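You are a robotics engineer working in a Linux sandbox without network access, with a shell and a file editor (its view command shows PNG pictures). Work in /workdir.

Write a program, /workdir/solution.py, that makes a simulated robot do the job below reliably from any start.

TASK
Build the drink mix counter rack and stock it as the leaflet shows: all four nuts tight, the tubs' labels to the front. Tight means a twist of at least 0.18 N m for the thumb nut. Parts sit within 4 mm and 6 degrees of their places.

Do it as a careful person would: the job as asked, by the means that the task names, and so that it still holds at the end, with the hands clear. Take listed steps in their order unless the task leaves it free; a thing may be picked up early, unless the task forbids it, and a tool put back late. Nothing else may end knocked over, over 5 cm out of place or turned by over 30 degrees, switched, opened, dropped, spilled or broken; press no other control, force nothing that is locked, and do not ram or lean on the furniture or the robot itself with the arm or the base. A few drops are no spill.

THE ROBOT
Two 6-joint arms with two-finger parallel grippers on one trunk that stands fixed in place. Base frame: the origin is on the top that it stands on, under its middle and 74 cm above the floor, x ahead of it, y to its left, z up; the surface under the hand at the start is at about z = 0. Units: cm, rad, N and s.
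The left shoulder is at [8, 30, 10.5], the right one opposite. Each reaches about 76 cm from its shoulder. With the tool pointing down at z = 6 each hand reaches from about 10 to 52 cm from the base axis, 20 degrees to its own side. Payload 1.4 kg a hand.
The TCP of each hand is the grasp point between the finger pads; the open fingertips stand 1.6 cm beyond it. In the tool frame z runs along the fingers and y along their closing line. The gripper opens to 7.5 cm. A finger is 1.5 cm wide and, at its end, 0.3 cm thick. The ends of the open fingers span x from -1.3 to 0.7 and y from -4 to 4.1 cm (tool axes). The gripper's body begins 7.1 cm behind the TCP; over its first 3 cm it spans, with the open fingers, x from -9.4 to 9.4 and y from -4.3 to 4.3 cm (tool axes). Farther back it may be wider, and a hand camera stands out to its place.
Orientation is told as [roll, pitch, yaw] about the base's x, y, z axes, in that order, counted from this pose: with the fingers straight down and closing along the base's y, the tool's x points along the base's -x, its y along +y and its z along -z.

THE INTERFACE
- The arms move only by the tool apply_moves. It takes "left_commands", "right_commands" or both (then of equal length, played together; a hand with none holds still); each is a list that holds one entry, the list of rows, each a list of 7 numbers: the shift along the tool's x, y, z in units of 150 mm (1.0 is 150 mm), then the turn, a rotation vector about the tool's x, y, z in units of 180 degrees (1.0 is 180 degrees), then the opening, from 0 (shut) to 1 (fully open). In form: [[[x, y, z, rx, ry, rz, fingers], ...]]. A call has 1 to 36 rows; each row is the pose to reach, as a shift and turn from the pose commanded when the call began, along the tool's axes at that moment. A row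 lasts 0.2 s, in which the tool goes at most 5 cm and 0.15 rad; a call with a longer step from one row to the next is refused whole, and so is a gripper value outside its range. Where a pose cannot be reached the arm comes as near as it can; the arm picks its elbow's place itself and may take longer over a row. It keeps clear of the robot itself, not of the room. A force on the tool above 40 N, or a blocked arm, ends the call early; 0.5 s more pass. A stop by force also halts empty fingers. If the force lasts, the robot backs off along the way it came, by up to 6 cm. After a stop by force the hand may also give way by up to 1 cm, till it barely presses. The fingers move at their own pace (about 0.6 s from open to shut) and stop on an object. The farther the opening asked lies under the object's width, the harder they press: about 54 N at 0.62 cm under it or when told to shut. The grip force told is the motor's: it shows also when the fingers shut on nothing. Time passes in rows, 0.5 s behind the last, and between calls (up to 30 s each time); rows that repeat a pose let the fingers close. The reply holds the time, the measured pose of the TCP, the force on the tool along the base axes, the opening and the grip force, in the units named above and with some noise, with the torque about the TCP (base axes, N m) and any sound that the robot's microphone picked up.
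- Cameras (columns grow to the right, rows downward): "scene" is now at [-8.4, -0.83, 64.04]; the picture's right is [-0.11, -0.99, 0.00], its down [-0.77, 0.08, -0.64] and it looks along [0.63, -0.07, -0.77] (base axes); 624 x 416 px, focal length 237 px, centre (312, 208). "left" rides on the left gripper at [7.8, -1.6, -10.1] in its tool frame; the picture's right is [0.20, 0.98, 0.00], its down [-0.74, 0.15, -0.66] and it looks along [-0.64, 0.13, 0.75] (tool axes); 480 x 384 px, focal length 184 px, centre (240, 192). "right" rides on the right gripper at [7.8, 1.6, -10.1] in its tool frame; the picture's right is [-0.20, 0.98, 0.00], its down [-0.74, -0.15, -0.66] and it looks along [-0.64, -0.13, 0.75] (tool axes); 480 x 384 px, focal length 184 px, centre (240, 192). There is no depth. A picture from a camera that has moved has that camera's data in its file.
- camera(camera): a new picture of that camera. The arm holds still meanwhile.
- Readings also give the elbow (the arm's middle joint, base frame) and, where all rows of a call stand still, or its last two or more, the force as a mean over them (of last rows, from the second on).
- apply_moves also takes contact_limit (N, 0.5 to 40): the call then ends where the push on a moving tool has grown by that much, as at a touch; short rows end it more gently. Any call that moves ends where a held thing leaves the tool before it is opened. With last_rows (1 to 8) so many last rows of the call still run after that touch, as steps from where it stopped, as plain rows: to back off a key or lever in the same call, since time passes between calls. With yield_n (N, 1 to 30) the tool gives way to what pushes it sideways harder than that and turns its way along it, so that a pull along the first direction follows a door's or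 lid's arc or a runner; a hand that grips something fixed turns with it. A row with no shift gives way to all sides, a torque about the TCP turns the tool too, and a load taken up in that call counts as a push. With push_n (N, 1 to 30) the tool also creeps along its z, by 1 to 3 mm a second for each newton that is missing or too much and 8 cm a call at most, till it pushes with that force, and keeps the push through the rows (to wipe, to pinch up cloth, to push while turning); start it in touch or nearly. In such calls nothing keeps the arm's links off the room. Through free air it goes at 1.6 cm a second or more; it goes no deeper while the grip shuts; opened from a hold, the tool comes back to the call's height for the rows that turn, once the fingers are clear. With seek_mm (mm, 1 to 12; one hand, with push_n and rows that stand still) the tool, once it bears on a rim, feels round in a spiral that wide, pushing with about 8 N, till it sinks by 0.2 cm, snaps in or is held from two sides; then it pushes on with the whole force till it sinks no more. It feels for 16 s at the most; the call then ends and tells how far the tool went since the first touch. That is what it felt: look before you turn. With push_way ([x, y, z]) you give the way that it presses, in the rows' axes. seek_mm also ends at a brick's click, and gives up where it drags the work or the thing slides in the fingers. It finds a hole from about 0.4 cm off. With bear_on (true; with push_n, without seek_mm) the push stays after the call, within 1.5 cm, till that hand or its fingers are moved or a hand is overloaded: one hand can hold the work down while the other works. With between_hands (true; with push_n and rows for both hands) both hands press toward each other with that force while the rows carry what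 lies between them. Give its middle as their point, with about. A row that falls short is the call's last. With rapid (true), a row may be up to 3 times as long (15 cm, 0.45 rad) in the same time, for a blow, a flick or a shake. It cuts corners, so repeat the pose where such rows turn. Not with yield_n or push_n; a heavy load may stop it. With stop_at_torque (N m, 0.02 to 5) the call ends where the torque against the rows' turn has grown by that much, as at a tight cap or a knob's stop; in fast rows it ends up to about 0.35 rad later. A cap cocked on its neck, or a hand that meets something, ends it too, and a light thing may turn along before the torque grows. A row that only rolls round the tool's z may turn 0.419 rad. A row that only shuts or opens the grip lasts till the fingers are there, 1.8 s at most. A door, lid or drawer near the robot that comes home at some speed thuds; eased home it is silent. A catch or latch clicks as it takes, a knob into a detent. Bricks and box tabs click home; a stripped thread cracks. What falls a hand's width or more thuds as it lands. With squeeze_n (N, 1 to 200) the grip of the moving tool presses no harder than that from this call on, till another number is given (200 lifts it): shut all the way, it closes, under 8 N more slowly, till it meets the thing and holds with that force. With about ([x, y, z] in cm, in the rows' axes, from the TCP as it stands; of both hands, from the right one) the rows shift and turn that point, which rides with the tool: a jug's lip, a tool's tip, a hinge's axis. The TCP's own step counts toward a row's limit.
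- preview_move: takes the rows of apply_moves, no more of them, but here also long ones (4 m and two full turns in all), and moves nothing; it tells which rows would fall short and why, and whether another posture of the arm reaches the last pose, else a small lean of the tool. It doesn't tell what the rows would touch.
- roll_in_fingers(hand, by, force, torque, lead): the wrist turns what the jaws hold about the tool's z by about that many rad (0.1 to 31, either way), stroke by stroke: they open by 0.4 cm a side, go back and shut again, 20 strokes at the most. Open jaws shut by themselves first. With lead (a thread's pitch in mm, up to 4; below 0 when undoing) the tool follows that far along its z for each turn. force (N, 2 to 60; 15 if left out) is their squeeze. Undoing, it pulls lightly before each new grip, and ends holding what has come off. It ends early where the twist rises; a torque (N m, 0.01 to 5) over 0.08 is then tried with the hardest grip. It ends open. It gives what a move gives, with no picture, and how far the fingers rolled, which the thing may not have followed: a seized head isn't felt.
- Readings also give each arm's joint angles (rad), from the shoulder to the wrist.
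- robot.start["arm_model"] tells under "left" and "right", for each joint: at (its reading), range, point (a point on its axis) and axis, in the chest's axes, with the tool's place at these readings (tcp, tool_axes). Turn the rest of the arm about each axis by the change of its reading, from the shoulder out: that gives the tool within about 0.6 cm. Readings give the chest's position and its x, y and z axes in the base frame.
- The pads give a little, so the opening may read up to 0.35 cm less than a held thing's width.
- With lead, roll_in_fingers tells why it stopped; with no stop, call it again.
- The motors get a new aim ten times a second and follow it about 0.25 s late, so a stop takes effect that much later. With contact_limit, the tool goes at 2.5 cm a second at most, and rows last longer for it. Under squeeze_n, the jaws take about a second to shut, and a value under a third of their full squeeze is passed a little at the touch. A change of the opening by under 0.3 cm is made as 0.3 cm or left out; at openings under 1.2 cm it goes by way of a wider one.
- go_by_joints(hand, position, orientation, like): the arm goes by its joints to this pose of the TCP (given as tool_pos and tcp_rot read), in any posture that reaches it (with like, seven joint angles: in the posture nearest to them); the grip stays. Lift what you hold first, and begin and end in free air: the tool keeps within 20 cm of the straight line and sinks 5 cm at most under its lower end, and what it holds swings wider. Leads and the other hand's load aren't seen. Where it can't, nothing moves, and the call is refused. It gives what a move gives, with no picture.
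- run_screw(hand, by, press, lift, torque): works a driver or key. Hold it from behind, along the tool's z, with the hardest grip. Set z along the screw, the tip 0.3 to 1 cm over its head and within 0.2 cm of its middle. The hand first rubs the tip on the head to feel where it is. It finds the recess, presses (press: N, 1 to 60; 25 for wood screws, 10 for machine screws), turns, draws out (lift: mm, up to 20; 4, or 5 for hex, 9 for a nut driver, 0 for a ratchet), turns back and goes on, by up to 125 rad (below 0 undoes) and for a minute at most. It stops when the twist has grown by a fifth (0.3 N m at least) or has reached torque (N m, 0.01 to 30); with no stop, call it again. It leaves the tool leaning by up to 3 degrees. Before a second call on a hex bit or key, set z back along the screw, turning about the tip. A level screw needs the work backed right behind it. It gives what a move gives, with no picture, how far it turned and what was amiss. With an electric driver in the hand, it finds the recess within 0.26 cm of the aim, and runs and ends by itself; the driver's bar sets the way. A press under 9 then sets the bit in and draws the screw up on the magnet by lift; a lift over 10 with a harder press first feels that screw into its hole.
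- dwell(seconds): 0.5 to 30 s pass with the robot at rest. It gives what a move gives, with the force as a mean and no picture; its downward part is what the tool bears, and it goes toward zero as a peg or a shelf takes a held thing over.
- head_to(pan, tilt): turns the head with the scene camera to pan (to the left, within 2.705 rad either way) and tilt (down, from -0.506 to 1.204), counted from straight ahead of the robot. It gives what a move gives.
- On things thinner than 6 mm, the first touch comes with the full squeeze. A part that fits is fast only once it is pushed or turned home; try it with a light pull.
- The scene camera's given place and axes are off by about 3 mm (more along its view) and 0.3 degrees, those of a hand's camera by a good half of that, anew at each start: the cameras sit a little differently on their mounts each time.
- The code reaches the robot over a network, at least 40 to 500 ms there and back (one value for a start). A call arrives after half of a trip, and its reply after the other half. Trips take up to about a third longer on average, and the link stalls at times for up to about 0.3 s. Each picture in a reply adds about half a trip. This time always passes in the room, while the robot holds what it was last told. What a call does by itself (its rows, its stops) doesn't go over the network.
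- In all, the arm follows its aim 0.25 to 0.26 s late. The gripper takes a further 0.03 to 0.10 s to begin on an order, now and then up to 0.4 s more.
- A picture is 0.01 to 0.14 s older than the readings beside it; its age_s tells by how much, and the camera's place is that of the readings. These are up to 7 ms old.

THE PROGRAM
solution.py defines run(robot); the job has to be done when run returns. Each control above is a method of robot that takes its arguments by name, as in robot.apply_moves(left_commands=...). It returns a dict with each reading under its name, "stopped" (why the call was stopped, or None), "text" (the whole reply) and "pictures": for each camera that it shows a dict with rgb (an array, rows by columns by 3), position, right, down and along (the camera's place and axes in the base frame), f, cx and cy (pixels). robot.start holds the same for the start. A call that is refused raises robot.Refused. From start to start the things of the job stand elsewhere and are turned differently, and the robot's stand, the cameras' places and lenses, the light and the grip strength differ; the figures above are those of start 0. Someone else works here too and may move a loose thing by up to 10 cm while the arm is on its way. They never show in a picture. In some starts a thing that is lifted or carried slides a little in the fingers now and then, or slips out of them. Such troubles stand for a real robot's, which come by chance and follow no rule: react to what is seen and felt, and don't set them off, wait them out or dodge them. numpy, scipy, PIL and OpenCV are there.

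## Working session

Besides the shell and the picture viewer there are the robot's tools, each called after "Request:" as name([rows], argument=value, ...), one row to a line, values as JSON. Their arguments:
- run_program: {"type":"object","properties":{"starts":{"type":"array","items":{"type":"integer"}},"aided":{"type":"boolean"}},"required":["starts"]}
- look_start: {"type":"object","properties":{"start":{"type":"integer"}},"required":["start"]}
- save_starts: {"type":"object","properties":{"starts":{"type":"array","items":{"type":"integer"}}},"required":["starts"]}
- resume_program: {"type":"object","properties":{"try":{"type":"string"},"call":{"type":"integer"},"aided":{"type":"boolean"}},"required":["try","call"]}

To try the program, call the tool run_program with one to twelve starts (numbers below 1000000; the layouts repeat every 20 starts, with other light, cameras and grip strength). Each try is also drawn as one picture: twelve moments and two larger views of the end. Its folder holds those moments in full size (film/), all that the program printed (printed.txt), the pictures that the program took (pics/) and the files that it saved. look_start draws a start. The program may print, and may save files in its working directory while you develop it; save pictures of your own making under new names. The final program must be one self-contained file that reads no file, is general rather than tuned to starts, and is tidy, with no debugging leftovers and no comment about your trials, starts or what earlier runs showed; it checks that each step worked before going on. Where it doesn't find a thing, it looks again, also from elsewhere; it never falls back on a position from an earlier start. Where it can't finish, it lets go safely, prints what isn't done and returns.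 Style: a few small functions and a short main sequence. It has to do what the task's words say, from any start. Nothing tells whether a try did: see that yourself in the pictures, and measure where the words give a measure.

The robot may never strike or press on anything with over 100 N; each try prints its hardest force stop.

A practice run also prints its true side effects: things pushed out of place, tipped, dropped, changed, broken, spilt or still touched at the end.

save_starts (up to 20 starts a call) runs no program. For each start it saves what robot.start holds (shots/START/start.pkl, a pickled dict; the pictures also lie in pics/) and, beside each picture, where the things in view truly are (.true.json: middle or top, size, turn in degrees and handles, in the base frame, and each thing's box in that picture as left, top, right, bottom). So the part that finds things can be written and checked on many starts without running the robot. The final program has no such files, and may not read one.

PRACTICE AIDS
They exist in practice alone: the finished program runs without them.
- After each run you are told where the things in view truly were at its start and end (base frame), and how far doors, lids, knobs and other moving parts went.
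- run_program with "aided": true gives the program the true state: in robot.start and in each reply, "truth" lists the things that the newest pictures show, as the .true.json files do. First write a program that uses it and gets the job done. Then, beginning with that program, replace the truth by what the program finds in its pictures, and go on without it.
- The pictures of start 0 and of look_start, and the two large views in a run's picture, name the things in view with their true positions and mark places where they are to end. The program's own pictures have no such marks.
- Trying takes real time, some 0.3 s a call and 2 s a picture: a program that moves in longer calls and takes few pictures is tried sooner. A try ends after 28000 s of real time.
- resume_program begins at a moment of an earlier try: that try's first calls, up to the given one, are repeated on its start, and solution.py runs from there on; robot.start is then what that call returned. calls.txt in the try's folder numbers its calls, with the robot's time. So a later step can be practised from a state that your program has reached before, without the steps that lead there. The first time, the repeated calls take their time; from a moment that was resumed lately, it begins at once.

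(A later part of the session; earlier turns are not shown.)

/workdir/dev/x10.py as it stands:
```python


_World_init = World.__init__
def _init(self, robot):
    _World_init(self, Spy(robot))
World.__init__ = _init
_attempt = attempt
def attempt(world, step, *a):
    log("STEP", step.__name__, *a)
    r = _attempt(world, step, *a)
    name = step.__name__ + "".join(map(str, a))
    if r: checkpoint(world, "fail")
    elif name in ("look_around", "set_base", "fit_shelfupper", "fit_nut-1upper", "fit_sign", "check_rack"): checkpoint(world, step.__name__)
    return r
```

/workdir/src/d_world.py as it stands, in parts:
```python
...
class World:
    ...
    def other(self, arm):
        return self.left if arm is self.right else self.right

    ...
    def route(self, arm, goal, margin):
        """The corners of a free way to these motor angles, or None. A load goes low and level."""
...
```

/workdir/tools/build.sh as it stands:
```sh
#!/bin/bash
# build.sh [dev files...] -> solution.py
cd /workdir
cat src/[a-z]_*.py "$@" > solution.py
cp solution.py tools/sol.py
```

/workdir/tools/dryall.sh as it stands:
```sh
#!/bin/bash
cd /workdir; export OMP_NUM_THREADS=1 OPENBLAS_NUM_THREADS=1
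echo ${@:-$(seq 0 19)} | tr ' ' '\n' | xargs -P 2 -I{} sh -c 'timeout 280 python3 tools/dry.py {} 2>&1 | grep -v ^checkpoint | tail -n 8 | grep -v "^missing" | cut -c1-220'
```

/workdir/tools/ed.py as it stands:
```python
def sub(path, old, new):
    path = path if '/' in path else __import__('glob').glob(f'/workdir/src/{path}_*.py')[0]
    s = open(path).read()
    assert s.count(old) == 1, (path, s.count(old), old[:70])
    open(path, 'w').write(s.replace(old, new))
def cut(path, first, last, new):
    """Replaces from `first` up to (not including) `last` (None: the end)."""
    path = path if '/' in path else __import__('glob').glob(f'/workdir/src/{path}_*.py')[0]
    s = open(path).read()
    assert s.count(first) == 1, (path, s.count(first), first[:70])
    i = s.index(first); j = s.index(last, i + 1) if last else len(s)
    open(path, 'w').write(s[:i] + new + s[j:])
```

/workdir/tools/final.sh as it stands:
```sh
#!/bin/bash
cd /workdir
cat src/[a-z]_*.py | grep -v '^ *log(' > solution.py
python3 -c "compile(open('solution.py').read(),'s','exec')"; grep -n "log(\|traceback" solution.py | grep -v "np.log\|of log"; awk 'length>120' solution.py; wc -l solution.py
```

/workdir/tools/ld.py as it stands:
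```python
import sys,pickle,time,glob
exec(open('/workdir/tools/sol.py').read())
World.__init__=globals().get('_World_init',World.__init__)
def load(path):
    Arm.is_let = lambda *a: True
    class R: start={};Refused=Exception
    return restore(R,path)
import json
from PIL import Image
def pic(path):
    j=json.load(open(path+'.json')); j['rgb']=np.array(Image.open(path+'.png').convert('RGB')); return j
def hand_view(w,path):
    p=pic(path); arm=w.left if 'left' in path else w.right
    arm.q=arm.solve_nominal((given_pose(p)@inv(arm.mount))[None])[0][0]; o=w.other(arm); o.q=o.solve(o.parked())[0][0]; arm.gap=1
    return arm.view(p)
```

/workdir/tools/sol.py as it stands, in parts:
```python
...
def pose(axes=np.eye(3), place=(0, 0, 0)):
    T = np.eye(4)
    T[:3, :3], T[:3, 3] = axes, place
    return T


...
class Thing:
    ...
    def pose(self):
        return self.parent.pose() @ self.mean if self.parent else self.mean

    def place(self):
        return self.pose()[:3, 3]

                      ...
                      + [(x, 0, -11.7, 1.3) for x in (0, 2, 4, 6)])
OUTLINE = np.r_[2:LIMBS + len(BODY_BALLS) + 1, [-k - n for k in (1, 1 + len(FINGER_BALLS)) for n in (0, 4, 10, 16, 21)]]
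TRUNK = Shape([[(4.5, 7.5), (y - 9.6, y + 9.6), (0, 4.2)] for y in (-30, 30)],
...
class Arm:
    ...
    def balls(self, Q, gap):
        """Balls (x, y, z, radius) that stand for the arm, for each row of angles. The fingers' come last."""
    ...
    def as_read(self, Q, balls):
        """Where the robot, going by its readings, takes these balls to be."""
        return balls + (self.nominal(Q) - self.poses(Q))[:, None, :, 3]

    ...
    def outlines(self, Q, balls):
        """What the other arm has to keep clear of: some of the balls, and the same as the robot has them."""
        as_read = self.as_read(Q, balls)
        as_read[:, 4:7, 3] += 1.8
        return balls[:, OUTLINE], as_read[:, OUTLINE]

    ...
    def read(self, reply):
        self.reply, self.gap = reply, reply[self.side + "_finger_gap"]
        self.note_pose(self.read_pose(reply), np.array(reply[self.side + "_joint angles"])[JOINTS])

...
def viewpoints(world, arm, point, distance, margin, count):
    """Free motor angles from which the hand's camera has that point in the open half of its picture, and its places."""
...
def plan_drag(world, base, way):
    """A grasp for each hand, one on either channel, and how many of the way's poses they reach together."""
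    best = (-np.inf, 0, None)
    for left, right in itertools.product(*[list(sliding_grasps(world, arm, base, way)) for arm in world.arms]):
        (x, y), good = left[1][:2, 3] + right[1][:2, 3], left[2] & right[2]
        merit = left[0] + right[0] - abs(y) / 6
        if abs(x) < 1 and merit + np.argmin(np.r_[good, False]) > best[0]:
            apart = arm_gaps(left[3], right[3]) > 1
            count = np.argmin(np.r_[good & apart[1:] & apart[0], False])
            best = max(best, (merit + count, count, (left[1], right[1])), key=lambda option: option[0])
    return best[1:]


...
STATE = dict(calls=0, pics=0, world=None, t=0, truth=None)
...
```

```bash
cd /workdir; pkill -f dryall; pkill xargs; pkill -f dry.py; python3 - <<'E'
exec(open('tools/ed.py').read())
sub('c','''        as_read[:, 4:7, 3] += 1.8
''','''        as_read[..., 3] += np.where(np.isin(np.arange(balls.shape[1]), ELBOW), 1.4, -0.4)
''')
sub('c','''OUTLINE = np.r_''','''ELBOW = [4, 5, 6]
OUTLINE = np.r_''')
sub('g','''right[3]) > 1
''','''right[3]) > 1.6
''')
E
tools/build.sh dev/dev.py dev/x10.py; SEED=1 tools/dryall.sh 0 2 3 1
```

```text
   2 ['lower', -1] TROUBLE no viewpoint
2 cpu 80 rows 984s [19. -1.] -88 semmmDD 70 9.0 2.8 0 True fr fr sh sh nu:85 nu:95 nu:55 nu:60 si st st stm st st stm! ch wi
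   0 ['lower', 0] TROUBLE no viewpoint
   0 ['lower', -1] TROUBLE no viewpoint
0 cpu 99 rows 941s [19. -0.] -89 semmmmD 60 11.0 3.6 0 True fr fr sh sh nu:85 nu:90 nu:55 nu:55 si st st st st! st st! ch wi
   3 ['lower', -1] TROUBLE no viewpoint
3 cpu 87 rows 983s [20. -1.] -90 semmmmD 60 7.0 3.1 0 True fr fr sh sh nu:80 nu:95 nu:50 nu:55 si st st st st st st! ch wi
1 cpu 70 rows 899s [21. -6.] -99 semD 60 12.0 3.1 0 True fr fr sh sh nu:90 nu:100 nu:55 nu:50 si st st stm st st stm ch wi
```

```bash
cd /workdir; cp tools/dry.py /tmp/dry_dbg.py; python3 - <<'E'
s=open('/tmp/dry_dbg.py').read()
s=s.replace("out=[]\ntry:","""out=[]
_wt=watch_tub
def watch_tub(world,arm,tub,goal):
    pickle.dump((world.things and None),open('/dev/null','wb'))
    v,st=world.view,world.study; del world.view, world.study
    for o in (world,*world.arms): o.robot=None
    pickle.dump((world,STATE,0),open(f'/tmp/watch_{N}_{len(out)}.pkl','wb'))
    for o in (world,*world.arms): o.robot=R
    world.view,world.study=v,st
    _wt(world,arm,tub,goal)
try:""")
open('/tmp/dry_dbg.py','w').write(s)
E
export OMP_NUM_THREADS=1; (SEED=1 python3 /tmp/dry_dbg.py 0 | tail -3 & SEED=1 python3 /tmp/dry_dbg.py 3 | tail -3; wait); ls /tmp/watch_*
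cat > /tmp/t4.py <<'E'
exec(open('/workdir/tools/ld.py').read())
for f in sys.argv[1:]:
    w=load(f)
    arm=[a for a in w.arms if w.load(a)][0]; o=w.other(arm); tub=w.load(arm)[0]
    print(f,arm.side,arm.pose()[:3,3],'x',arm.pose()[:3,0],'z',arm.pose()[:3,2])
    mid=tub.place()+[0,0,-1]
    for d,m,n in ((19,3,500),(26.6,3,800),(22.8,1.8,2000),(36,1.8,2000)):
        Q,eyes=viewpoints(w,o,mid,d,m,n)
        t=time.time(); print(d,m,len(Q),[w.route(o,q,3) is not None for q in Q[:3]],eyes[:3].round().tolist(),round(time.time()-t,1))
E
python3 /tmp/t4.py /tmp/watch_0_13.pkl /tmp/watch_0_15.pkl /tmp/watch_3_15.pkl
```

```text
missing ['lemon tub']
   3 ['lower', -1] TROUBLE no viewpoint
3 cpu 86 rows 983s [20. -1.] -90 semmmmD 60 7.0 3.1 0 True fr fr sh sh nu:80 nu:95 nu:50 nu:55 si st st st st st st! ch wi
   0 ['lower', 0] TROUBLE no viewpoint
   0 ['lower', -1] TROUBLE no viewpoint
0 cpu 92 rows 941s [19. -0.] -89 semmmmD 60 11.0 3.6 0 True fr fr sh sh nu:85 nu:90 nu:55 nu:55 si st st st st! st st! ch wi
/tmp/watch_0_10.pkl
/tmp/watch_0_11.pkl
/tmp/watch_0_12.pkl
/tmp/watch_0_13.pkl
/tmp/watch_0_14.pkl
/tmp/watch_0_15.pkl
/tmp/watch_3_10.pkl
/tmp/watch_3_11.pkl
/tmp/watch_3_12.pkl
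/tmp/watch_3_13.pkl
/tmp/watch_3_14.pkl
/tmp/watch_3_15.pkl
/tmp/watch_0_13.pkl right [14.25 -0.24 14.7 ] x [ 0.27 -0.96 -0.  ] z [ 0.  0. -1.]
19 3 0 [] [] 0.0
26.6 3 1 [False] [[-1.0, 24.0, 19.0]] 2.3
22.8 1.8 1 [False] [[-0.0, 21.0, 13.0]] 2.1
36 1.8 19 [False, False, False] [[1.0, 26.0, 31.0], [-4.0, 26.0, 27.0], [-5.0, 24.0, 25.0]] 7.3
/tmp/watch_0_15.pkl right [14.18  5.04 14.69] x [-0.25 -0.95 -0.17] z [ 0.04  0.17 -0.98]
19 3 0 [] [] 0.0
26.6 3 6 [False, False, False] [[-5.0, 17.0, 17.0], [-0.0, 25.0, 19.0], [-7.0, 22.0, 14.0]] 7.1
22.8 1.8 18 [False, False, False] [[-0.0, 20.0, 6.0], [-6.0, 18.0, 20.0], [-4.0, 20.0, 11.0]] 6.8
36 1.8 1 [False] [[2.0, 25.0, 28.0]] 2.2
/tmp/watch_3_15.pkl right [15.77  4.01 14.69] x [-0.26 -0.95 -0.17] z [ 0.05  0.17 -0.98]
19 3 0 [] [] 0.0
26.6 3 2 [False, False] [[-3.0, 24.0, 19.0], [1.0, 25.0, 24.0]] 4.1
22.8 1.8 7 [False, True, False] [[2.0, 25.0, 17.0], [27.0, 28.0, 8.0], [5.0, 23.0, 18.0]] 5.2
36 1.8 2 [False, False] [[3.0, 25.0, 28.0], [-2.0, 26.0, 21.0]] 4.5
```

```bash
cd /workdir; tail -8 tools/dry.py; sed 's/for step,\*args in \[(set_base,),.*$/for step,*args in [(set_base,)]:/' tools/dry.py > tools/drybase.py; export OMP_NUM_THREADS=1 OPENBLAS_NUM_THREADS=1; time (seq 0 19 | SEED=2 xargs -P 2 -I{} sh -c 'timeout 200 python3 tools/drybase.py {} 2>&1 | grep -v "^checkpoint\|^missing" | tail -n 4 | cut -c1-200')
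```

```text
            if e.startswith('TROUBLE'): print('  ',N,args,e)
    for arm in w.arms: w.park(arm)
except Trouble as e:
    for x in dict.fromkeys(EV):
        if x.startswith('TROUBLE'): print('  ',x)
    print('  FAIL',N,step.__name__,args,e); os.makedirs('/tmp/dry',exist_ok=True); os.chdir('/tmp/dry'); R.start=start; del w.view,w.study; checkpoint(w,f'dry{N}')
b=w.all('base')[0]
print(N,f'cpu {time.time()-T0:.0f} rows {ROWS[0]*.2:.0f}s',b.place()[:2].round(),round(yaw_of(b.pose())/DEG),' '.join(out))
1 cpu 8 rows 98s [20. -4.] -90 semmD 60 8.0 2.2 0 True
0 cpu 13 rows 162s [19. -1.] -89 semmmmD 70 10.0 3.6 0 True
2 cpu 13 rows 163s [19. -0.] -89 semmmDD 60 13.0 2.8 0 True
3 cpu 10 rows 126s [20. -3.] -89 semmmD 60 6.0 3.1 0 True
4 cpu 11 rows 129s [24. -8.] -102 semmmD 60 9.0 3.1 0 True
6 cpu 10 rows 122s [21.  6.] -80 semmmD 60 14.0 3.0 0 True
5 cpu 19 rows 281s [20. -6.] -99 semmmDmDDD 60 12.0 1.1 0 True
7 cpu 10 rows 123s [20.  0.] -91 semmmD 60 13.0 3.2 0 True
8 cpu 12 rows 143s [21. -6.] -101 semmmmD 50 13.0 1.5 0 True
9 cpu 9 rows 130s [19. -0.] -90 semmmD 70 12.0 3.3 0 True
10 cpu 11 rows 115s [21.  3.] -89 semDD 60 19.0 4.7 0 True
11 cpu 12 rows 143s [19. -3.] -89 semmmmD 60 6.0 2.6 0 True
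12 cpu 10 rows 96s [21.  0.] -90 semmD 70 11.0 3.4 0 True
14 cpu 10 rows 128s [19. -3.] -90 semmmD 60 6.0 2.8 0 True
13 cpu 14 rows 160s [21.  6.] -80 semmmDD 60 14.0 3.1 0 True
16 cpu 8 rows 111s [21. -2.] -92 semmD 60 8.0 3.5 0 True
15 cpu 13 rows 162s [21. -5.] -99 semmmmD 60 15.0 4.1 0 True
17 cpu 12 rows 148s [19. -0.] -90 semmmmD 60 11.0 1.9 0 True
18 cpu 10 rows 110s [21. -2.] -91 semmD 60 7.0 4.4 0 True
19 cpu 11 rows 156s [21. -3.] -92 semmDD 60 10.0 4.7 0 True
real	2m5.487s
user	3m53.443s
sys	0m3.098s
```

```bash
cd /workdir; tools/build.sh dev/dev.py dev/x10.py; df -h . | tail -1
```

```text
/dev/vda        252G  9.2G   72G  12% /
```

Request:
run_program(starts=[200,201,202,203,205,208,210,211,212,213,215,216], aided=true)

```text
start 200: the program ran to its end; ended at 2475 s after 1159 calls; force stops 0; side effects: none; picture: runs/048_start200/film.png
truly, at the start (base frame, cm): counter rack base middle [30.5, -19.2, 1.3], turned -87.0 degrees; side frame middle [42.7, 11.4, 10.7], turned -98.0 degrees; side frame middle [42.0, 6.2, 10.7], turned -98.0 degrees; header sign middle [43.4, 16.5, 4.6], turned -8.0 degrees; small shelf middle [33.6, -38.0, 0.9], turned 0.0 degrees; orange drink mix tub middle [45.5, -4.6, 3.1], turned -54.0 degrees; orange drink mix tub middle [49.0, -29.0, 3.1], turned -50.0 degrees; orange drink mix tub middle [50.5, -36.5, 3.1], turned -105.0 degrees; small shelf middle [31.1, -46.7, 0.9], turned 4.0 degrees; lemon drink mix tub middle [48.9, -13.2, 3.1], turned -133.0 degrees; lemon drink mix tub middle [49.7, -20.4, 3.1], turned -77.0 degrees; lemon drink mix tub middle [49.5, -49.1, 3.1], turned 76.0 degrees; thumb nut middle [17.5, 16.0, 0.8], turned -64.0 degrees; thumb nut middle [26.5,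 8.9, 0.8], turned -77.0 degrees; thumb nut middle [18.0, 2.3, 0.8], turned -60.0 degrees; thumb nut middle [28.7, -2.2, 0.8], turned -77.0 degrees
truly, at the end (base frame, cm): counter rack base middle [20.2, 3.1, 1.3], turned -90.0 degrees; side frame middle [20.5, 13.8, 10.7], turned -90.0 degrees; side frame middle [20.5, -7.6, 10.7], turned -90.0 degrees; header sign middle [28.1, 3.3, 20.0], turned -90.0 degrees; small shelf middle [23.2, 3.1, 12.1], turned 90.0 degrees; orange drink mix tub middle [15.6, 3.2, 8.1], turned -89.0 degrees; orange drink mix tub middle [15.6, 8.3, 8.1], turned -89.0 degrees; orange drink mix tub middle [15.7, -2.4, 8.1], turned -91.0 degrees; small shelf middle [15.7, 3.1, 5.5], turned 90.0 degrees; lemon drink mix tub middle [23.2, 3.0, 14.7], turned -93.0 degrees; lemon drink mix tub middle [23.3, -2.3, 14.7], turned -91.0 degrees; lemon drink mix tub middle [23.1, 8.4, 14.7], turned -92.0 degrees; thumb nut middle [23.1, 13.8, 12.3], turned -7.0 degrees; thumb nut middle [15.7, 13.8, 5.7], turned -141.0 degrees; thumb nut middle [23.1, -7.6, 12.3], turned 14.0 degrees; thumb nut middle [15.7, -7.6, 5.7], turned 58.0 degrees
checkpoint look_around 38 128.2
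checkpoint set_base 148 348.9
checkpoint fit_shelf 304 657.4
A trouble in fit_nut: the nut does not go in.
checkpoint fit_nut 847 1816.3
checkpoint fit_sign 894 1889.4
A trouble in stock: the fingers do not get round the lemon tub.
checkpoint check_rack 1159 2473.9

start 201: the program ran to its end; ended at 2469 s after 1189 calls; force stops 0; side effects: none; picture: runs/048_start201/film.png
truly, at the start (base frame, cm): counter rack base middle [32.7, -8.0, 1.3], turned -90.0 degrees; side frame middle [40.7, 16.3, 10.7], turned -93.0 degrees; side frame middle [40.4, 11.1, 10.7], turned -93.0 degrees; header sign middle [41.0, 21.5, 4.6], turned -3.0 degrees; small shelf middle [30.5, -31.2, 0.9], turned 180.0 degrees; orange drink mix tub middle [47.9, 3.6, 3.1], turned -64.0 degrees; orange drink mix tub middle [49.4, -20.2, 3.1], turned -22.0 degrees; orange drink mix tub middle [50.4, -27.5, 3.1], turned -32.0 degrees; small shelf middle [31.8, -40.3, 0.9], turned 1.0 degrees; lemon drink mix tub middle [48.8, -4.5, 3.1], turned -130.0 degrees; lemon drink mix tub middle [48.6, -12.4, 3.1], turned -82.0 degrees; lemon drink mix tub middle [58.1, -32.2, 3.1], turned 16.0 degrees; thumb nut middle [11.8, 22.2, 0.8], turned -57.0 degrees; thumb nut middle [19.5, 21.7, 0.8], turned 104.0 degrees; thumb nut middle [26.6, 13.5, 0.8], turned -74.0 degrees; thumb nut middle [11.2, -0.6, 0.8], turned -172.0 degrees
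truly, at the end (base frame, cm): counter rack base middle [18.7, 1.3, 1.3], turned -89.0 degrees; side frame middle [18.8, 12.0, 10.7], turned -90.0 degrees; side frame middle [19.0, -9.4, 10.7], turned -89.0 degrees; header sign middle [26.5, 1.5, 20.0], turned -90.0 degrees; small shelf middle [14.2, 1.2, 5.5], turned -90.0 degrees; orange drink mix tub middle [14.2, 1.3, 8.1], turned -90.0 degrees; orange drink mix tub middle [14.0, 6.5, 8.1], turned -90.0 degrees; orange drink mix tub middle [14.3, -4.2, 8.1], turned -92.0 degrees; small shelf middle [21.6, 1.3, 12.1], turned 91.0 degrees; lemon drink mix tub middle [21.7, 1.3, 14.7], turned -91.0 degrees; lemon drink mix tub middle [21.7, -4.1, 14.7], turned -91.0 degrees; lemon drink mix tub middle [21.3, 6.7, 14.7], turned -90.0 degrees; thumb nut middle [21.4, 12.0, 12.3], turned 136.0 degrees; thumb nut middle [14.0, 12.0, 5.7], turned -29.0 degrees; thumb nut middle [21.6, -9.3, 12.3], turned -76.0 degrees; thumb nut middle [14.2, -9.5, 5.7], turned 130.0 degrees
checkpoint look_around 38 131.2
checkpoint set_base 118 292.8
checkpoint fit_shelf 277 619.7
A trouble in fit_nut: the nut does not go in.
checkpoint fit_nut 824 1720.6
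checkpoint fit_sign 873 1792.1
A trouble in stock: the orange tub does not sit right.
checkpoint check_rack 1189 2468.2

start 202: the program ran to its end; ended at 2167 s after 1128 calls; force stops 0; side effects: none; picture: runs/048_start202/film.png
truly, at the start (base frame, cm): counter rack base middle [27.9, -20.9, 1.3], turned 8.0 degrees; side frame middle [41.8, 9.4, 10.7], turned -97.0 degrees; side frame middle [41.2, 4.2, 10.7], turned -97.0 degrees; header sign middle [42.5, 14.5, 4.6], turned -7.0 degrees; small shelf middle [33.7, -38.4, 0.9], turned -5.0 degrees; orange drink mix tub middle [40.5, -5.0, 3.1], turned -83.0 degrees; orange drink mix tub middle [47.9, -29.0, 3.1], turned -35.0 degrees; orange drink mix tub middle [53.7, -38.4, 3.1], turned -97.0 degrees; small shelf middle [24.1, -49.2, 0.9], turned -4.0 degrees; lemon drink mix tub middle [49.1, -8.7, 3.1], turned -124.0 degrees; lemon drink mix tub middle [49.8, -18.7, 3.1], turned -60.0 degrees; lemon drink mix tub middle [55.0, -48.1, 3.1], turned -29.0 degrees; thumb nut middle [22.1, 19.1, 0.8], turned -100.0 degrees; thumb nut middle [18.2, 4.6, 0.8], turned -83.0 degrees; thumb nut middle [18.7, -2.0, 0.8], turned -67.0 degrees; thumb nut middle [25.3, 1.2, 0.8], turned -165.0 degrees
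truly, at the end (base frame, cm): counter rack base middle [18.8, -1.1, 1.3], turned -89.0 degrees; side frame middle [18.7, 9.6, 10.7], turned -88.0 degrees; side frame middle [19.3, -11.7, 10.7], turned -88.0 degrees; header sign middle [26.6, -0.7, 20.0], turned -88.0 degrees; small shelf middle [14.2, -1.3, 5.5], turned 91.0 degrees; orange drink mix tub middle [14.4, -1.2, 8.1], turned -91.0 degrees; orange drink mix tub middle [14.5, -6.5, 8.1], turned -89.0 degrees; orange drink mix tub middle [14.4, 4.1, 8.1], turned -87.0 degrees; small shelf middle [21.6, -1.1, 12.1], turned 91.0 degrees; lemon drink mix tub middle [21.6, -1.0, 14.7], turned -87.0 degrees; lemon drink mix tub middle [21.9, -6.3, 14.7], turned -93.0 degrees; lemon drink mix tub middle [21.5, 4.3, 14.7], turned -87.0 degrees; thumb nut middle [13.9, 9.5, 5.7], turned 138.0 degrees; thumb nut middle [21.3, 9.7, 12.3], turned -95.0 degrees; thumb nut middle [21.9, -11.7, 12.3], turned 65.0 degrees; thumb nut middle [14.5, -11.9, 5.7], turned 26.0 degrees
checkpoint look_around 40 123.9
checkpoint set_base 161 353.0
A trouble in fit_frame: the fingers do not get round the frame.
checkpoint fit_shelf 339 643.4
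checkpoint fit_nut 780 1546.7
checkpoint fit_sign 827 1608.4
A trouble in stock: the lemon tub does not sit right.
checkpoint check_rack 1128 2166.5

start 203: the program ran to its end; ended at 2121 s after 1159 calls; force stops 0; side effects: none; picture: runs/048_start203/film.png
truly, at the start (base frame, cm): counter rack base middle [28.5, -19.1, 1.3], turned -85.0 degrees; side frame middle [43.1, 6.6, 10.7], turned -97.0 degrees; side frame middle [42.5, 1.5, 10.7], turned -97.0 degrees; header sign middle [43.8, 11.8, 4.6], turned -7.0 degrees; small shelf middle [25.5, -38.2, 0.9], turned -2.0 degrees; orange drink mix tub middle [48.0, -6.5, 3.1], turned -65.0 degrees; orange drink mix tub middle [50.0, -29.1, 3.1], turned -48.0 degrees; orange drink mix tub middle [45.3, -36.9, 3.1], turned -96.0 degrees; small shelf middle [33.2, -47.2, 0.9], turned 3.0 degrees; lemon drink mix tub middle [48.0, -14.0, 3.1], turned -130.0 degrees; lemon drink mix tub middle [50.7, -21.0, 3.1], turned -84.0 degrees; thumb nut middle [22.2, 16.0, 0.8], turned -91.0 degrees; thumb nut middle [20.4, 4.6, 0.8], turned 175.0 degrees; thumb nut middle [12.9, -1.8, 0.8], turned -93.0 degrees; thumb nut middle [22.8, -2.0, 0.8], turned -117.0 degrees; green spray bottle middle [28.9, 48.2, 5.9], turned -90.0 degrees
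truly, at the end (base frame, cm): counter rack base middle [20.0, -2.9, 1.3], turned -90.0 degrees; side frame middle [20.3, 7.7, 10.7], turned -90.0 degrees; side frame middle [20.2, -13.6, 10.7], turned -90.0 degrees; header sign middle [27.8, -2.9, 20.0], turned -90.0 degrees; small shelf middle [15.5, -2.9, 5.5], turned 90.0 degrees; orange drink mix tub middle [15.4, -3.1, 8.1], turned -90.0 degrees; orange drink mix tub middle [15.6, 2.4, 8.1], turned -90.0 degrees; orange drink mix tub middle [15.6, -8.4, 8.1], turned -92.0 degrees; small shelf middle [22.8, -3.0, 12.1], turned 90.0 degrees; lemon drink mix tub middle [22.9, -3.0, 14.7], turned -91.0 degrees; lemon drink mix tub middle [22.9, -8.3, 14.7], turned -91.0 degrees; lemon drink mix tub middle [22.8, 2.4, 14.7], turned -91.0 degrees; thumb nut middle [15.5, 7.8, 5.7], turned 120.0 degrees; thumb nut middle [22.9, 7.7, 12.3], turned 173.0 degrees; thumb nut middle [22.8, -13.6, 12.3], turned 98.0 degrees; thumb nut middle [15.4, -13.6, 5.7], turned 154.0 degrees
checkpoint look_around 38 115.3
checkpoint set_base 135 280.1
checkpoint fit_shelf 319 574.4
checkpoint fit_nut 785 1478.8
checkpoint fit_sign 832 1533.0
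A trouble in stock: the orange tub does not sit right.
A trouble in stock: the orange tub does not sit right.
checkpoint check_rack 1159 2121.0

start 205: the program ran to its end; ended at 2218 s after 1202 calls; force stops 0; side effects: none; picture: runs/048_start205/film.png
truly, at the start (base frame, cm): counter rack base middle [26.1, -13.4, 1.3], turned 97.0 degrees; side frame middle [36.5, 14.3, 10.7], turned -85.0 degrees; side frame middle [36.9, 9.1, 10.7], turned -85.0 degrees; header sign middle [36.1, 19.4, 4.6], turned 5.0 degrees; small shelf middle [26.4, -32.5, 0.9], turned 1.0 degrees; orange drink mix tub middle [43.7, -1.8, 3.1], turned -79.0 degrees; orange drink mix tub middle [42.7, -24.3, 3.1], turned -23.0 degrees; orange drink mix tub middle [44.7, -31.4, 3.1], turned -101.0 degrees; small shelf middle [22.6, -41.7, 0.9], turned 6.0 degrees; lemon drink mix tub middle [41.8, -9.1, 3.1], turned -132.0 degrees; lemon drink mix tub middle [45.1, -16.6, 3.1], turned -89.0 degrees; lemon drink mix tub middle [50.6, -40.8, 3.1], turned -65.0 degrees; thumb nut middle [15.6, 22.3, 0.8], turned -78.0 degrees; thumb nut middle [11.1, 10.6, 0.8], turned -70.0 degrees; thumb nut middle [7.0, 4.9, 0.8], turned -92.0 degrees; thumb nut middle [8.9, -0.6, 0.8], turned -66.0 degrees
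truly, at the end (base frame, cm): counter rack base middle [22.6, -7.5, 1.3], turned -101.0 degrees; side frame middle [24.8, 2.9, 10.7], turned -101.0 degrees; side frame middle [20.8, -18.0, 10.7], turned -101.0 degrees; header sign middle [30.3, -8.9, 20.0], turned -101.0 degrees; small shelf middle [18.1, -6.6, 5.5], turned 79.0 degrees; orange drink mix tub middle [17.1, -12.1, 8.1], turned -102.0 degrees; orange drink mix tub middle [19.0, -1.5, 8.1], turned -102.0 degrees; orange drink mix tub middle [17.9, -6.6, 8.1], turned -100.0 degrees; small shelf middle [25.3, -8.1, 12.1], turned 79.0 degrees; lemon drink mix tub middle [25.1, -7.9, 14.7], turned -103.0 degrees; lemon drink mix tub middle [24.3, -13.4, 14.7], turned -101.0 degrees; lemon drink mix tub middle [26.3, -2.8, 14.7], turned -102.0 degrees; thumb nut middle [20.1, 3.8, 5.7], turned -146.0 degrees; thumb nut middle [27.3, 2.5, 12.3], turned -111.0 degrees; thumb nut middle [16.1, -17.1, 5.7], turned -17.0 degrees; thumb nut middle [23.4, -18.5, 12.3], turned 83.0 degrees
checkpoint look_around 40 126.5
checkpoint set_base 231 469.1
checkpoint fit_shelf 428 768.7
checkpoint fit_nut 893 1652.1
checkpoint fit_sign 942 1711.4
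A trouble in stock: the lemon tub has been moved.
checkpoint check_rack 1202 2218.1

start 208: the program ran to its end; ended at 2108 s after 1130 calls; force stops 0; side effects: none; picture: runs/048_start208/film.png
truly, at the start (base frame, cm): counter rack base middle [26.7, -13.6, 1.3], turned -84.0 degrees; side frame middle [36.9, 14.1, 10.7], turned -89.0 degrees; side frame middle [37.0, 8.9, 10.7], turned -89.0 degrees; header sign middle [36.9, 19.3, 4.6], turned 1.0 degrees; small shelf middle [26.8, -32.9, 0.9], turned 4.0 degrees; orange drink mix tub middle [45.4, 1.3, 3.1], turned -127.0 degrees; orange drink mix tub middle [45.5, -23.8, 3.1], turned -47.0 degrees; orange drink mix tub middle [45.5, -31.5, 3.1], turned -105.0 degrees; small shelf middle [23.6, -42.9, 0.9], turned 5.0 degrees; lemon drink mix tub middle [44.9, -8.2, 3.1], turned -124.0 degrees; lemon drink mix tub middle [42.2, -15.4, 3.1], turned -102.0 degrees; lemon drink mix tub middle [41.7, -42.7, 3.1], turned -52.0 degrees; thumb nut middle [13.5, 20.2, 0.8], turned -107.0 degrees; thumb nut middle [12.9, 5.9, 0.8], turned -107.0 degrees; thumb nut middle [7.5, 1.8, 0.8], turned -73.0 degrees; thumb nut middle [8.2, -7.8, 0.8], turned -3.0 degrees
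truly, at the end (base frame, cm): counter rack base middle [20.6, -6.3, 1.3], turned -100.0 degrees; side frame middle [22.6, 4.2, 10.7], turned -100.0 degrees; side frame middle [19.1, -16.8, 10.7], turned -100.0 degrees; header sign middle [28.3, -7.5, 20.0], turned -99.0 degrees; small shelf middle [16.0, -5.6, 5.5], turned 81.0 degrees; orange drink mix tub middle [15.0, -10.9, 8.1], turned -99.0 degrees; orange drink mix tub middle [17.0, -0.4, 8.1], turned -98.0 degrees; orange drink mix tub middle [16.1, -5.6, 8.1], turned -98.0 degrees; small shelf middle [23.3, -6.8, 12.1], turned 80.0 degrees; lemon drink mix tub middle [22.5, -12.1, 14.7], turned -101.0 degrees; lemon drink mix tub middle [23.4, -6.7, 14.7], turned -99.0 degrees; lemon drink mix tub middle [24.4, -1.5, 14.7], turned -99.0 degrees; thumb nut middle [25.1, 3.8, 12.3], turned 80.0 degrees; thumb nut middle [17.9, 5.0, 5.7], turned 51.0 degrees; thumb nut middle [21.6, -17.3, 12.3], turned -175.0 degrees; thumb nut middle [14.3, -16.0, 5.7], turned 58.0 degrees
checkpoint look_around 40 125.9
A trouble in set_base: the nut has been moved.
A trouble in set_base: the nut has been moved.
checkpoint set_base 159 319.2
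checkpoint fit_shelf 321 600.1
A trouble in fit_nut: the left hand was stopped: out of reach.
checkpoint fit_nut 780 1463.2
checkpoint fit_sign 824 1518.9
A trouble in stock: the lemon tub does not sit right.
A trouble in stock: the orange tub does not sit right.
checkpoint check_rack 1130 2107.6

start 210: the program ran to its end; ended at 2016 s after 1079 calls; force stops 0; side effects: none; picture: runs/048_start210/film.png
truly, at the start (base frame, cm): counter rack base middle [25.3, 13.8, 1.3], turned 9.0 degrees; side frame middle [40.9, 41.8, 10.7], turned -98.0 degrees; side frame middle [40.2, 36.6, 10.7], turned -98.0 degrees; header sign middle [41.6, 47.0, 4.6], turned -8.0 degrees; small shelf middle [19.7, -6.0, 0.9], turned 5.0 degrees; orange drink mix tub middle [47.5, 26.6, 3.1], turned -77.0 degrees; orange drink mix tub middle [42.1, -4.4, 3.1], turned -5.0 degrees; orange drink mix tub middle [50.4, -5.2, 3.1], turned -110.0 degrees; small shelf middle [32.1, -15.8, 0.9], turned -1.0 degrees; lemon drink mix tub middle [50.3, 17.9, 3.1], turned -144.0 degrees; lemon drink mix tub middle [50.4, 5.3, 3.1], turned -53.0 degrees; lemon drink mix tub middle [57.1, -13.5, 3.1], turned -29.0 degrees; thumb nut middle [16.8, 42.1, 0.8], turned -58.0 degrees; thumb nut middle [21.9, 38.0, 0.8], turned -121.0 degrees; thumb nut middle [27.1, 36.9, 0.8], turned 77.0 degrees; thumb nut middle [26.3, 30.1, 0.8], turned -107.0 degrees
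truly, at the end (base frame, cm): counter rack base middle [19.9, 3.1, 1.3], turned -89.0 degrees; side frame middle [19.9, 13.8, 10.7], turned -89.0 degrees; side frame middle [20.4, -7.6, 10.7], turned -88.0 degrees; header sign middle [27.7, 3.4, 20.0], turned -89.0 degrees; small shelf middle [15.3, 2.9, 5.5], turned 91.0 degrees; orange drink mix tub middle [15.5, -2.3, 8.1], turned -88.0 degrees; orange drink mix tub middle [15.1, 8.4, 8.1], turned -90.0 degrees; orange drink mix tub middle [15.2, 3.2, 8.1], turned -87.0 degrees; small shelf middle [22.8, 3.1, 12.1], turned 91.0 degrees; lemon drink mix tub middle [23.0, -2.3, 14.7], turned -90.0 degrees; lemon drink mix tub middle [22.7, 3.3, 14.7], turned -90.0 degrees; lemon drink mix tub middle [22.8, 8.4, 14.7], turned -88.0 degrees; thumb nut middle [22.9, -7.5, 12.3], turned 95.0 degrees; thumb nut middle [15.6, -7.7, 5.7], turned -32.0 degrees; thumb nut middle [22.4, 13.9, 12.3], turned -131.0 degrees; thumb nut middle [15.1, 13.7, 5.7], turned 43.0 degrees
checkpoint look_around 53 161.4
checkpoint set_base 138 323.4
checkpoint fit_shelf 303 590.6
checkpoint fit_nut 714 1416.5
checkpoint fit_sign 771 1480.4
checkpoint check_rack 1079 2015.5

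start 211: the program ran to its end; ended at 2041 s after 1030 calls; force stops 0; side effects: none; picture: runs/048_start211/film.png
truly, at the start (base frame, cm): counter rack base middle [32.3, -12.7, 1.3], turned -88.0 degrees; side frame middle [41.4, 15.3, 10.7], turned -106.0 degrees; side frame middle [40.0, 10.3, 10.7], turned -106.0 degrees; header sign middle [42.9, 20.3, 4.6], turned -16.0 degrees; small shelf middle [26.0, -31.3, 0.9], turned -4.0 degrees; orange drink mix tub middle [48.9, -1.1, 3.1], turned -72.0 degrees; orange drink mix tub middle [47.0, -24.2, 3.1], turned -36.0 degrees; orange drink mix tub middle [50.0, -35.0, 3.1], turned -119.0 degrees; small shelf middle [30.6, -42.6, 0.9], turned 6.0 degrees; lemon drink mix tub middle [50.0, -9.3, 3.1], turned -129.0 degrees; lemon drink mix tub middle [49.2, -17.0, 3.1], turned -81.0 degrees; lemon drink mix tub middle [51.9, -44.6, 3.1], turned 113.0 degrees; thumb nut middle [21.8, 20.4, 0.8], turned -90.0 degrees; thumb nut middle [20.1, 4.8, 0.8], turned -112.0 degrees; thumb nut middle [14.0, 4.0, 0.8], turned -76.0 degrees; thumb nut middle [18.0, -8.2, 0.8], turned -100.0 degrees
truly, at the end (base frame, cm): counter rack base middle [20.3, -3.4, 1.3], turned -91.0 degrees; side frame middle [20.6, 7.2, 10.7], turned -91.0 degrees; side frame middle [20.4, -14.1, 10.7], turned -91.0 degrees; header sign middle [28.1, -3.4, 20.0], turned -91.0 degrees; small shelf middle [15.6, -3.4, 5.5], turned 89.0 degrees; orange drink mix tub middle [15.7, -3.5, 8.1], turned -92.0 degrees; orange drink mix tub middle [15.9, 2.0, 8.1], turned -90.0 degrees; orange drink mix tub middle [15.7, -8.8, 8.1], turned -90.0 degrees; small shelf middle [23.0, -3.5, 12.1], turned 90.0 degrees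; lemon drink mix tub middle [23.1, -3.5, 14.7], turned -92.0 degrees; lemon drink mix tub middle [23.1, -9.0, 14.7], turned -92.0 degrees; lemon drink mix tub middle [23.0, 1.7, 14.7], turned -90.0 degrees; thumb nut middle [15.8, 7.3, 5.7], turned -103.0 degrees; thumb nut middle [23.2, 7.2, 12.3], turned 174.0 degrees; thumb nut middle [15.6, -14.0, 5.7], turned -98.0 degrees; thumb nut middle [23.0, -14.1, 12.3], turned -40.0 degrees
checkpoint look_around 40 126.2
checkpoint set_base 132 293.3
checkpoint fit_shelf 288 578.2
checkpoint fit_nut 728 1476.4
checkpoint fit_sign 776 1537.1
checkpoint check_rack 1030 2040.2

start 212: the program ran to its end; ended at 753 s after 333 calls; force stops 0; side effects: none; picture: runs/048_start212/film.png
truly, at the start (base frame, cm): counter rack base middle [25.2, -8.6, 1.3], turned -156.0 degrees; side frame middle [43.0, 21.0, 10.7], turned -89.0 degrees; side frame middle [43.2, 15.8, 10.7], turned -89.0 degrees; header sign middle [42.9, 26.2, 4.6], turned 1.0 degrees; small shelf middle [32.2, -28.1, 0.9], turned -3.0 degrees; orange drink mix tub middle [47.8, 5.6, 3.1], turned -67.0 degrees; orange drink mix tub middle [47.1, -18.8, 3.1], turned -51.0 degrees; orange drink mix tub middle [50.0, -26.4, 3.1], turned -106.0 degrees; small shelf middle [26.7, -38.9, 0.9], turned 8.0 degrees; lemon drink mix tub middle [49.2, -2.4, 3.1], turned 81.0 degrees; lemon drink mix tub middle [47.0, -11.1, 3.1], turned -100.0 degrees; lemon drink mix tub middle [53.0, -34.0, 3.1], turned -54.0 degrees; thumb nut middle [17.2, 19.9, 0.8], turned -120.0 degrees; thumb nut middle [23.6, 20.0, 0.8], turned -75.0 degrees; thumb nut middle [34.7, 9.1, 0.8], turned -92.0 degrees; thumb nut middle [17.9, 9.1, 0.8], turned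 -64.0 degrees
truly, at the end (base frame, cm): counter rack base middle [21.0, 2.6, 1.3], turned -91.0 degrees; side frame middle [21.4, 13.3, 10.7], turned -91.0 degrees; side frame middle [21.2, -8.1, 10.7], turned -91.0 degrees; header sign middle [42.9, 26.2, 4.6], turned 1.0 degrees; small shelf middle [16.6, 2.7, 5.5], turned 89.0 degrees; orange drink mix tub middle [47.8, 5.6, 3.1], turned -67.0 degrees; orange drink mix tub middle [47.1, -18.8, 3.1], turned -51.0 degrees; orange drink mix tub middle [50.0, -26.4, 3.1], turned -106.0 degrees; small shelf middle [26.7, -38.9, 0.9], turned 8.0 degrees; lemon drink mix tub middle [49.2, -2.4, 3.1], turned 81.0 degrees; lemon drink mix tub middle [47.0, -11.1, 3.1], turned -100.0 degrees; lemon drink mix tub middle [53.0, -34.0, 3.1], turned -54.0 degrees; thumb nut middle [41.9, 35.9, 0.8], turned -39.0 degrees; thumb nut middle [33.9, 36.0, 0.8], turned -21.0 degrees; thumb nut middle [31.6, -21.7, 0.8], turned 89.0 degrees; thumb nut middle [37.7, -19.8, 0.8], turned -34.0 degrees
checkpoint look_around 39 119.3
checkpoint set_base 144 301.2
A trouble in fit_shelf: the shelf was not at its place.
A trouble in fit_shelf: neither hand can take the shelf to its place.
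A trouble in fit_shelf: the shelf has been moved.
A trouble in fit_shelf: the shelf was not at its place.
A trouble in fit_shelf: the shelf has been moved.
A trouble in fit_shelf: neither hand can take the shelf to its place.
A trouble in fit_shelf: neither hand can take the shelf to its place.
A trouble in fit_shelf: neither hand can take the shelf to its place.
checkpoint fail 331 738.9
Stopped, as neither hand can take the shelf to its place. Not done: the upper shelf, the lower right nut, the lower left nut, the upper right nut, the upper left nut, the sign, lemon tub 1, lemon tub 2, lemon tub 3, orange tub 1, orange tub 2, orange tub 3, the last check.

start 213: the program ran to its end; ended at 1696 s after 1070 calls; force stops 0; side effects: none; picture: runs/048_start213/film.png
truly, at the start (base frame, cm): counter rack base middle [23.9, 3.2, 1.3], turned 7.0 degrees; side frame middle [41.9, 30.8, 10.7], turned -98.0 degrees; side frame middle [41.1, 25.6, 10.7], turned -98.0 degrees; header sign middle [42.6, 35.9, 4.6], turned -8.0 degrees; small shelf middle [18.6, -14.7, 0.9], turned -10.0 degrees; orange drink mix tub middle [45.9, 14.4, 3.1], turned -80.0 degrees; orange drink mix tub middle [41.4, -15.1, 3.1], turned -95.0 degrees; orange drink mix tub middle [50.6, -13.6, 3.1], turned -94.0 degrees; small shelf middle [27.2, -27.7, 0.9], turned -12.0 degrees; lemon drink mix tub middle [49.2, 6.3, 3.1], turned -134.0 degrees; lemon drink mix tub middle [48.4, -4.5, 3.1], turned -69.0 degrees; lemon drink mix tub middle [49.7, -23.9, 3.1], turned -26.0 degrees; thumb nut middle [20.3, 35.6, 0.8], turned -101.0 degrees; thumb nut middle [16.8, 19.7, 0.8], turned -111.0 degrees; thumb nut middle [30.3, 18.9, 0.8], turned -77.0 degrees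; thumb nut middle [24.1, 19.5, 0.8], turned -77.0 degrees
truly, at the end (base frame, cm): counter rack base middle [24.4, 5.6, 1.3], turned -88.0 degrees; side frame middle [24.2, 16.3, 10.7], turned -88.0 degrees; side frame middle [25.1, -5.1, 10.7], turned -88.0 degrees; header sign middle [42.6, 35.9, 4.6], turned -8.0 degrees; small shelf middle [19.8, 5.4, 5.5], turned 93.0 degrees; orange drink mix tub middle [45.9, 14.4, 3.1], turned -80.0 degrees; orange drink mix tub middle [41.4, -15.1, 3.1], turned -95.0 degrees; orange drink mix tub middle [50.6, -13.6, 3.1], turned -94.0 degrees; small shelf middle [27.2, 5.8, 12.1], turned 92.0 degrees; lemon drink mix tub middle [49.2, 6.3, 3.1], turned -134.0 degrees; lemon drink mix tub middle [48.4, -4.5, 3.1], turned -69.0 degrees; lemon drink mix tub middle [49.7, -23.9, 3.1], turned -26.0 degrees; thumb nut middle [19.4, 16.1, 5.7], turned -172.0 degrees; thumb nut middle [18.1, 34.6, 0.8], turned -169.0 degrees; thumb nut middle [20.3, -5.3, 5.7], turned 15.0 degrees; thumb nut middle [27.7, -5.0, 12.3], turned 163.0 degrees
checkpoint look_around 42 128.3
checkpoint set_base 167 358.0
checkpoint fit_shelf 344 612.3
A trouble in fit_nut: the nut has been moved.
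A trouble in fit_nut: the nut was not at its place.
A trouble in fit_nut: neither hand can turn a nut.
A trouble in fit_nut: neither hand can turn a nut.
A trouble in fit_nut: neither hand can turn a nut.
A trouble in fit_nut: neither hand can turn a nut.
A trouble in fit_nut: neither hand can turn a nut.
A trouble in fit_nut: a nut does not come tight.
checkpoint fail 1067 1683.0
Stopped, as a nut does not come tight. Not done: the upper right nut, the upper left nut, the sign, lemon tub 1, lemon tub 2, lemon tub 3, orange tub 1, orange tub 2, orange tub 3, the last check.

start 215: the program ran to its end; ended at 2240 s after 1085 calls; force stops 0; side effects: none; picture: runs/048_start215/film.png
truly, at the start (base frame, cm): counter rack base middle [25.2, -13.6, 1.3], turned -97.0 degrees; side frame middle [36.1, 16.8, 10.7], turned -119.0 degrees; side frame middle [33.6, 12.3, 10.7], turned -119.0 degrees; header sign middle [38.7, 21.4, 4.6], turned -29.0 degrees; small shelf middle [28.1, -32.2, 0.9], turned -2.0 degrees; orange drink mix tub middle [40.8, 1.5, 3.1], turned -97.0 degrees; orange drink mix tub middle [42.9, -23.7, 3.1], turned -39.0 degrees; orange drink mix tub middle [44.7, -32.0, 3.1], turned -90.0 degrees; small shelf middle [25.8, -41.6, 0.9], turned 5.0 degrees; lemon drink mix tub middle [45.3, -8.3, 3.1], turned -126.0 degrees; lemon drink mix tub middle [44.0, -16.1, 3.1], turned -79.0 degrees; lemon drink mix tub middle [44.9, -43.6, 3.1], turned -38.0 degrees; thumb nut middle [12.0, 11.7, 0.8], turned -82.0 degrees; thumb nut middle [8.1, 6.2, 0.8], turned -57.0 degrees; thumb nut middle [15.8, 3.9, 0.8], turned -108.0 degrees; thumb nut middle [20.6, 6.9, 0.8], turned -91.0 degrees
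truly, at the end (base frame, cm): counter rack base middle [19.5, -3.2, 1.3], turned -90.0 degrees; side frame middle [19.8, 7.5, 10.7], turned -90.0 degrees; side frame middle [19.7, -13.8, 10.7], turned -90.0 degrees; header sign middle [27.4, -3.1, 20.0], turned -90.0 degrees; small shelf middle [15.0, -3.1, 5.5], turned 90.0 degrees; orange drink mix tub middle [14.9, -8.6, 8.1], turned -89.0 degrees; orange drink mix tub middle [15.1, 2.3, 8.1], turned -92.0 degrees; orange drink mix tub middle [14.8, -3.1, 8.1], turned -89.0 degrees; small shelf middle [22.3, -3.2, 12.1], turned 90.0 degrees; lemon drink mix tub middle [22.4, -8.5, 14.7], turned -91.0 degrees; lemon drink mix tub middle [22.2, -3.2, 14.7], turned -91.0 degrees; lemon drink mix tub middle [22.7, 2.3, 14.7], turned -88.0 degrees; thumb nut middle [22.4, 7.5, 12.3], turned -141.0 degrees; thumb nut middle [22.3, -13.8, 12.3], turned 48.0 degrees; thumb nut middle [14.9, -13.8, 5.7], turned 114.0 degrees; thumb nut middle [15.0, 7.5, 5.7], turned -172.0 degrees
checkpoint look_around 40 133.0
A trouble in set_base: the nut has been moved.
checkpoint set_base 153 358.2
checkpoint fit_shelf 317 671.2
checkpoint fit_nut 748 1609.5
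checkpoint fit_sign 805 1682.5
checkpoint check_rack 1085 2239.7

start 216: the program ran to its end; ended at 2586 s after 1331 calls; force stops 0; side effects: none; picture: runs/048_start216/film.png
truly, at the start (base frame, cm): counter rack base middle [31.7, -9.0, 1.3], turned -91.0 degrees; side frame middle [43.3, 17.8, 10.7], turned -86.0 degrees; side frame middle [43.7, 12.6, 10.7], turned -86.0 degrees; header sign middle [42.9, 23.0, 4.6], turned 4.0 degrees; small shelf middle [31.5, -27.9, 0.9], turned 1.0 degrees; orange drink mix tub middle [49.7, 3.5, 3.1], turned -69.0 degrees; orange drink mix tub middle [48.1, -19.3, 3.1], turned -31.0 degrees; orange drink mix tub middle [48.4, -28.0, 3.1], turned -110.0 degrees; small shelf middle [30.2, -36.1, 0.9], turned 3.0 degrees; lemon drink mix tub middle [50.2, -4.4, 3.1], turned -137.0 degrees; lemon drink mix tub middle [46.2, -12.2, 3.1], turned -80.0 degrees; lemon drink mix tub middle [53.5, -38.1, 3.1], turned 30.0 degrees; thumb nut middle [18.3, 22.5, 0.8], turned -81.0 degrees; thumb nut middle [14.1, 11.5, 0.8], turned -80.0 degrees; thumb nut middle [28.3, 18.6, 0.8], turned -78.0 degrees; thumb nut middle [24.9, 10.4, 0.8], turned -111.0 degrees
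truly, at the end (base frame, cm): counter rack base middle [20.0, 3.4, 1.3], turned -90.0 degrees; side frame middle [20.2, 14.1, 10.7], turned -90.0 degrees; side frame middle [20.4, -7.3, 10.7], turned -89.0 degrees; header sign middle [27.9, 3.6, 20.0], turned -89.0 degrees; small shelf middle [22.8, 3.4, 12.1], turned 91.0 degrees; orange drink mix tub middle [15.5, 3.5, 8.1], turned -89.0 degrees; orange drink mix tub middle [15.4, 9.1, 8.1], turned -89.0 degrees; orange drink mix tub middle [15.7, -2.1, 8.1], turned -90.0 degrees; small shelf middle [15.4, 3.3, 5.5], turned 91.0 degrees; lemon drink mix tub middle [22.9, -1.9, 14.7], turned -87.0 degrees; lemon drink mix tub middle [22.8, 3.4, 14.7], turned -88.0 degrees; lemon drink mix tub middle [23.0, 9.0, 14.7], turned -89.0 degrees; thumb nut middle [22.8, 14.1, 12.3], turned 162.0 degrees; thumb nut middle [15.6, -7.3, 5.7], turned -67.0 degrees; thumb nut middle [15.4, 14.1, 5.7], turned 45.0 degrees; thumb nut middle [23.0, -7.2, 12.3], turned 25.0 degrees
checkpoint look_around 42 142.4
checkpoint set_base 137 337.6
A trouble in fit_frame: the frame was not at its place.
checkpoint fit_shelf 297 634.4
A trouble in fit_nut: the nut does not go in.
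checkpoint fit_nut 902 1792.5
checkpoint fit_sign 949 1855.5
A trouble in stock: the lemon tub does not sit right.
A trouble in stock: the orange tub does not sit right.
checkpoint check_rack 1331 2585.8
```

```bash
cd /workdir
awk '/STEP fit_shelf upper/{f=1} f' runs/048_start212/dev.txt | cut -c1-170 | head -42; grep -n "shelf" runs/048_start212/dev.txt | head -12 | cut -c1-170
```

```text
[257 490s] STEP fit_shelf upper
[257 490s]    plan 0.93 ('right', 15)
[261 514s] close_in right shelf@[ 27.11 -38.58  -0.02]
[264 521s]   o89 right d0.02,0.15 fit 243/395 shelf:152:0.41 shelf[ 0.41  0.32 -0.02] y0 t0.0/0 base[0.18 0.31 0.06] y1 t0.1/0
[264 521s] search shelf@[ 27.11 -38.58  -0.02] 13
[264 521s]   -> False
[264 521s] find_again shelf@[ 27.11 -38.58  -0.02]
[264 521s] stands_in_slot shelf@[ 27.11 -38.58  -0.02]
[264 521s]   -> False
[264 521s] search_near True
[266 526s]   o90 right d0.01,0.04 fit 317/370 base:53:0.45 
[266 526s] search shelf@[ 27.11 -38.58  -0.02]
[266 526s]   -> True
[266 526s] search_near True
[268 532s]   o91 right d0.01,0.08 fit 420/420  
[268 532s] search shelf@[ 27.15 -38.71   0.4 ]
[268 532s]   -> True
[268 532s] TROUBLE fit_shelf the shelf was not at its place 
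[268 532s] recover
[268 532s]    plan inf staging inf None
[268 532s]    plan inf None
[268 532s] make_room shelf@[ 26.72 -38.38   0.58]
[268 532s] look_at shelf@[ 26.72 -38.38   0.58]
[270 537s]   o92 right d0.03,0.12 fit 329/486 shelf:157:0.35 shelf[0.05 0.26 0.54] y-0 t16.7/0 base[0.19 0.31 0.06] y1 t0.1/0
[270 537s] search shelf@[ 26.72 -38.38   0.58] 13 True
[270 537s]   -> False
[270 537s] find_again shelf@[ 26.72 -38.38   0.58]
[270 537s] stands_in_slot shelf@[ 26.72 -38.38   0.58]
[270 537s]   -> False
[270 537s] search_near True
[272 544s]   o93 right d0.02,0.12 fit 158/158  
[272 544s] search shelf@[ 26.72 -38.38   0.58]
[272 544s]   -> True
[272 544s] search_near True
[274 549s]   o94 right d0.02,0.11 fit 331/331  
[274 549s] search shelf@[ 27.08 -38.63   0.21]
[274 549s]   -> False
[274 549s] search_near True
[276 554s]   o95 right d0.01,0.04 fit 106/106  
[276 554s] search shelf@[ 26.72 -38.38   0.58]
[276 554s]   -> False
[279 562s]   o96 scene d0.08,0.05 fit 1567/1567  
8:[6 18s] search shelf@[0. 0. 0.]
10:[6 18s] search shelf@[0. 0. 0.]
34:[12 38s]   o3 left d0.63,0.69 fit 468/540 shelf:72:0.51 
42:[29 89s]   o10 right d0.31,1.36 fit 913/1112 shelf:187:0.47 
43:[31 94s]   o11 right d0.18,0.51 fit 426/784 shelf:148:0.54 shelf:185:0.31 
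66:[57 151s] search shelf@[ 32.56 -27.8   -0.  ] 13
77:[70 174s] search shelf@[ 27.12 -38.55  -0.02] 13
81:[75 181s] search shelf@[ 27.11 -38.56  -0.01] 13
111:[122 269s] search shelf@[ 32.54 -27.78   0.01] 13
115:[144 301s] search shelf@[ 32.54 -27.78   0.  ] 13
129:[160 334s] search shelf@[ 32.54 -27.77   0.  ] 13
134:[166 340s] search shelf@[ 32.54 -27.78   0.  ] 13
```

```bash
cd /workdir; python3 - <<'E'
import cv2,numpy as np
a=[cv2.imread(f'runs/048_start212/o{k:03d}.jpg') for k in (89,92)]
cv2.imwrite('view/a.png',np.hstack([x[:560,130:830] for x in a]))
E
```

```text
(no output)
```

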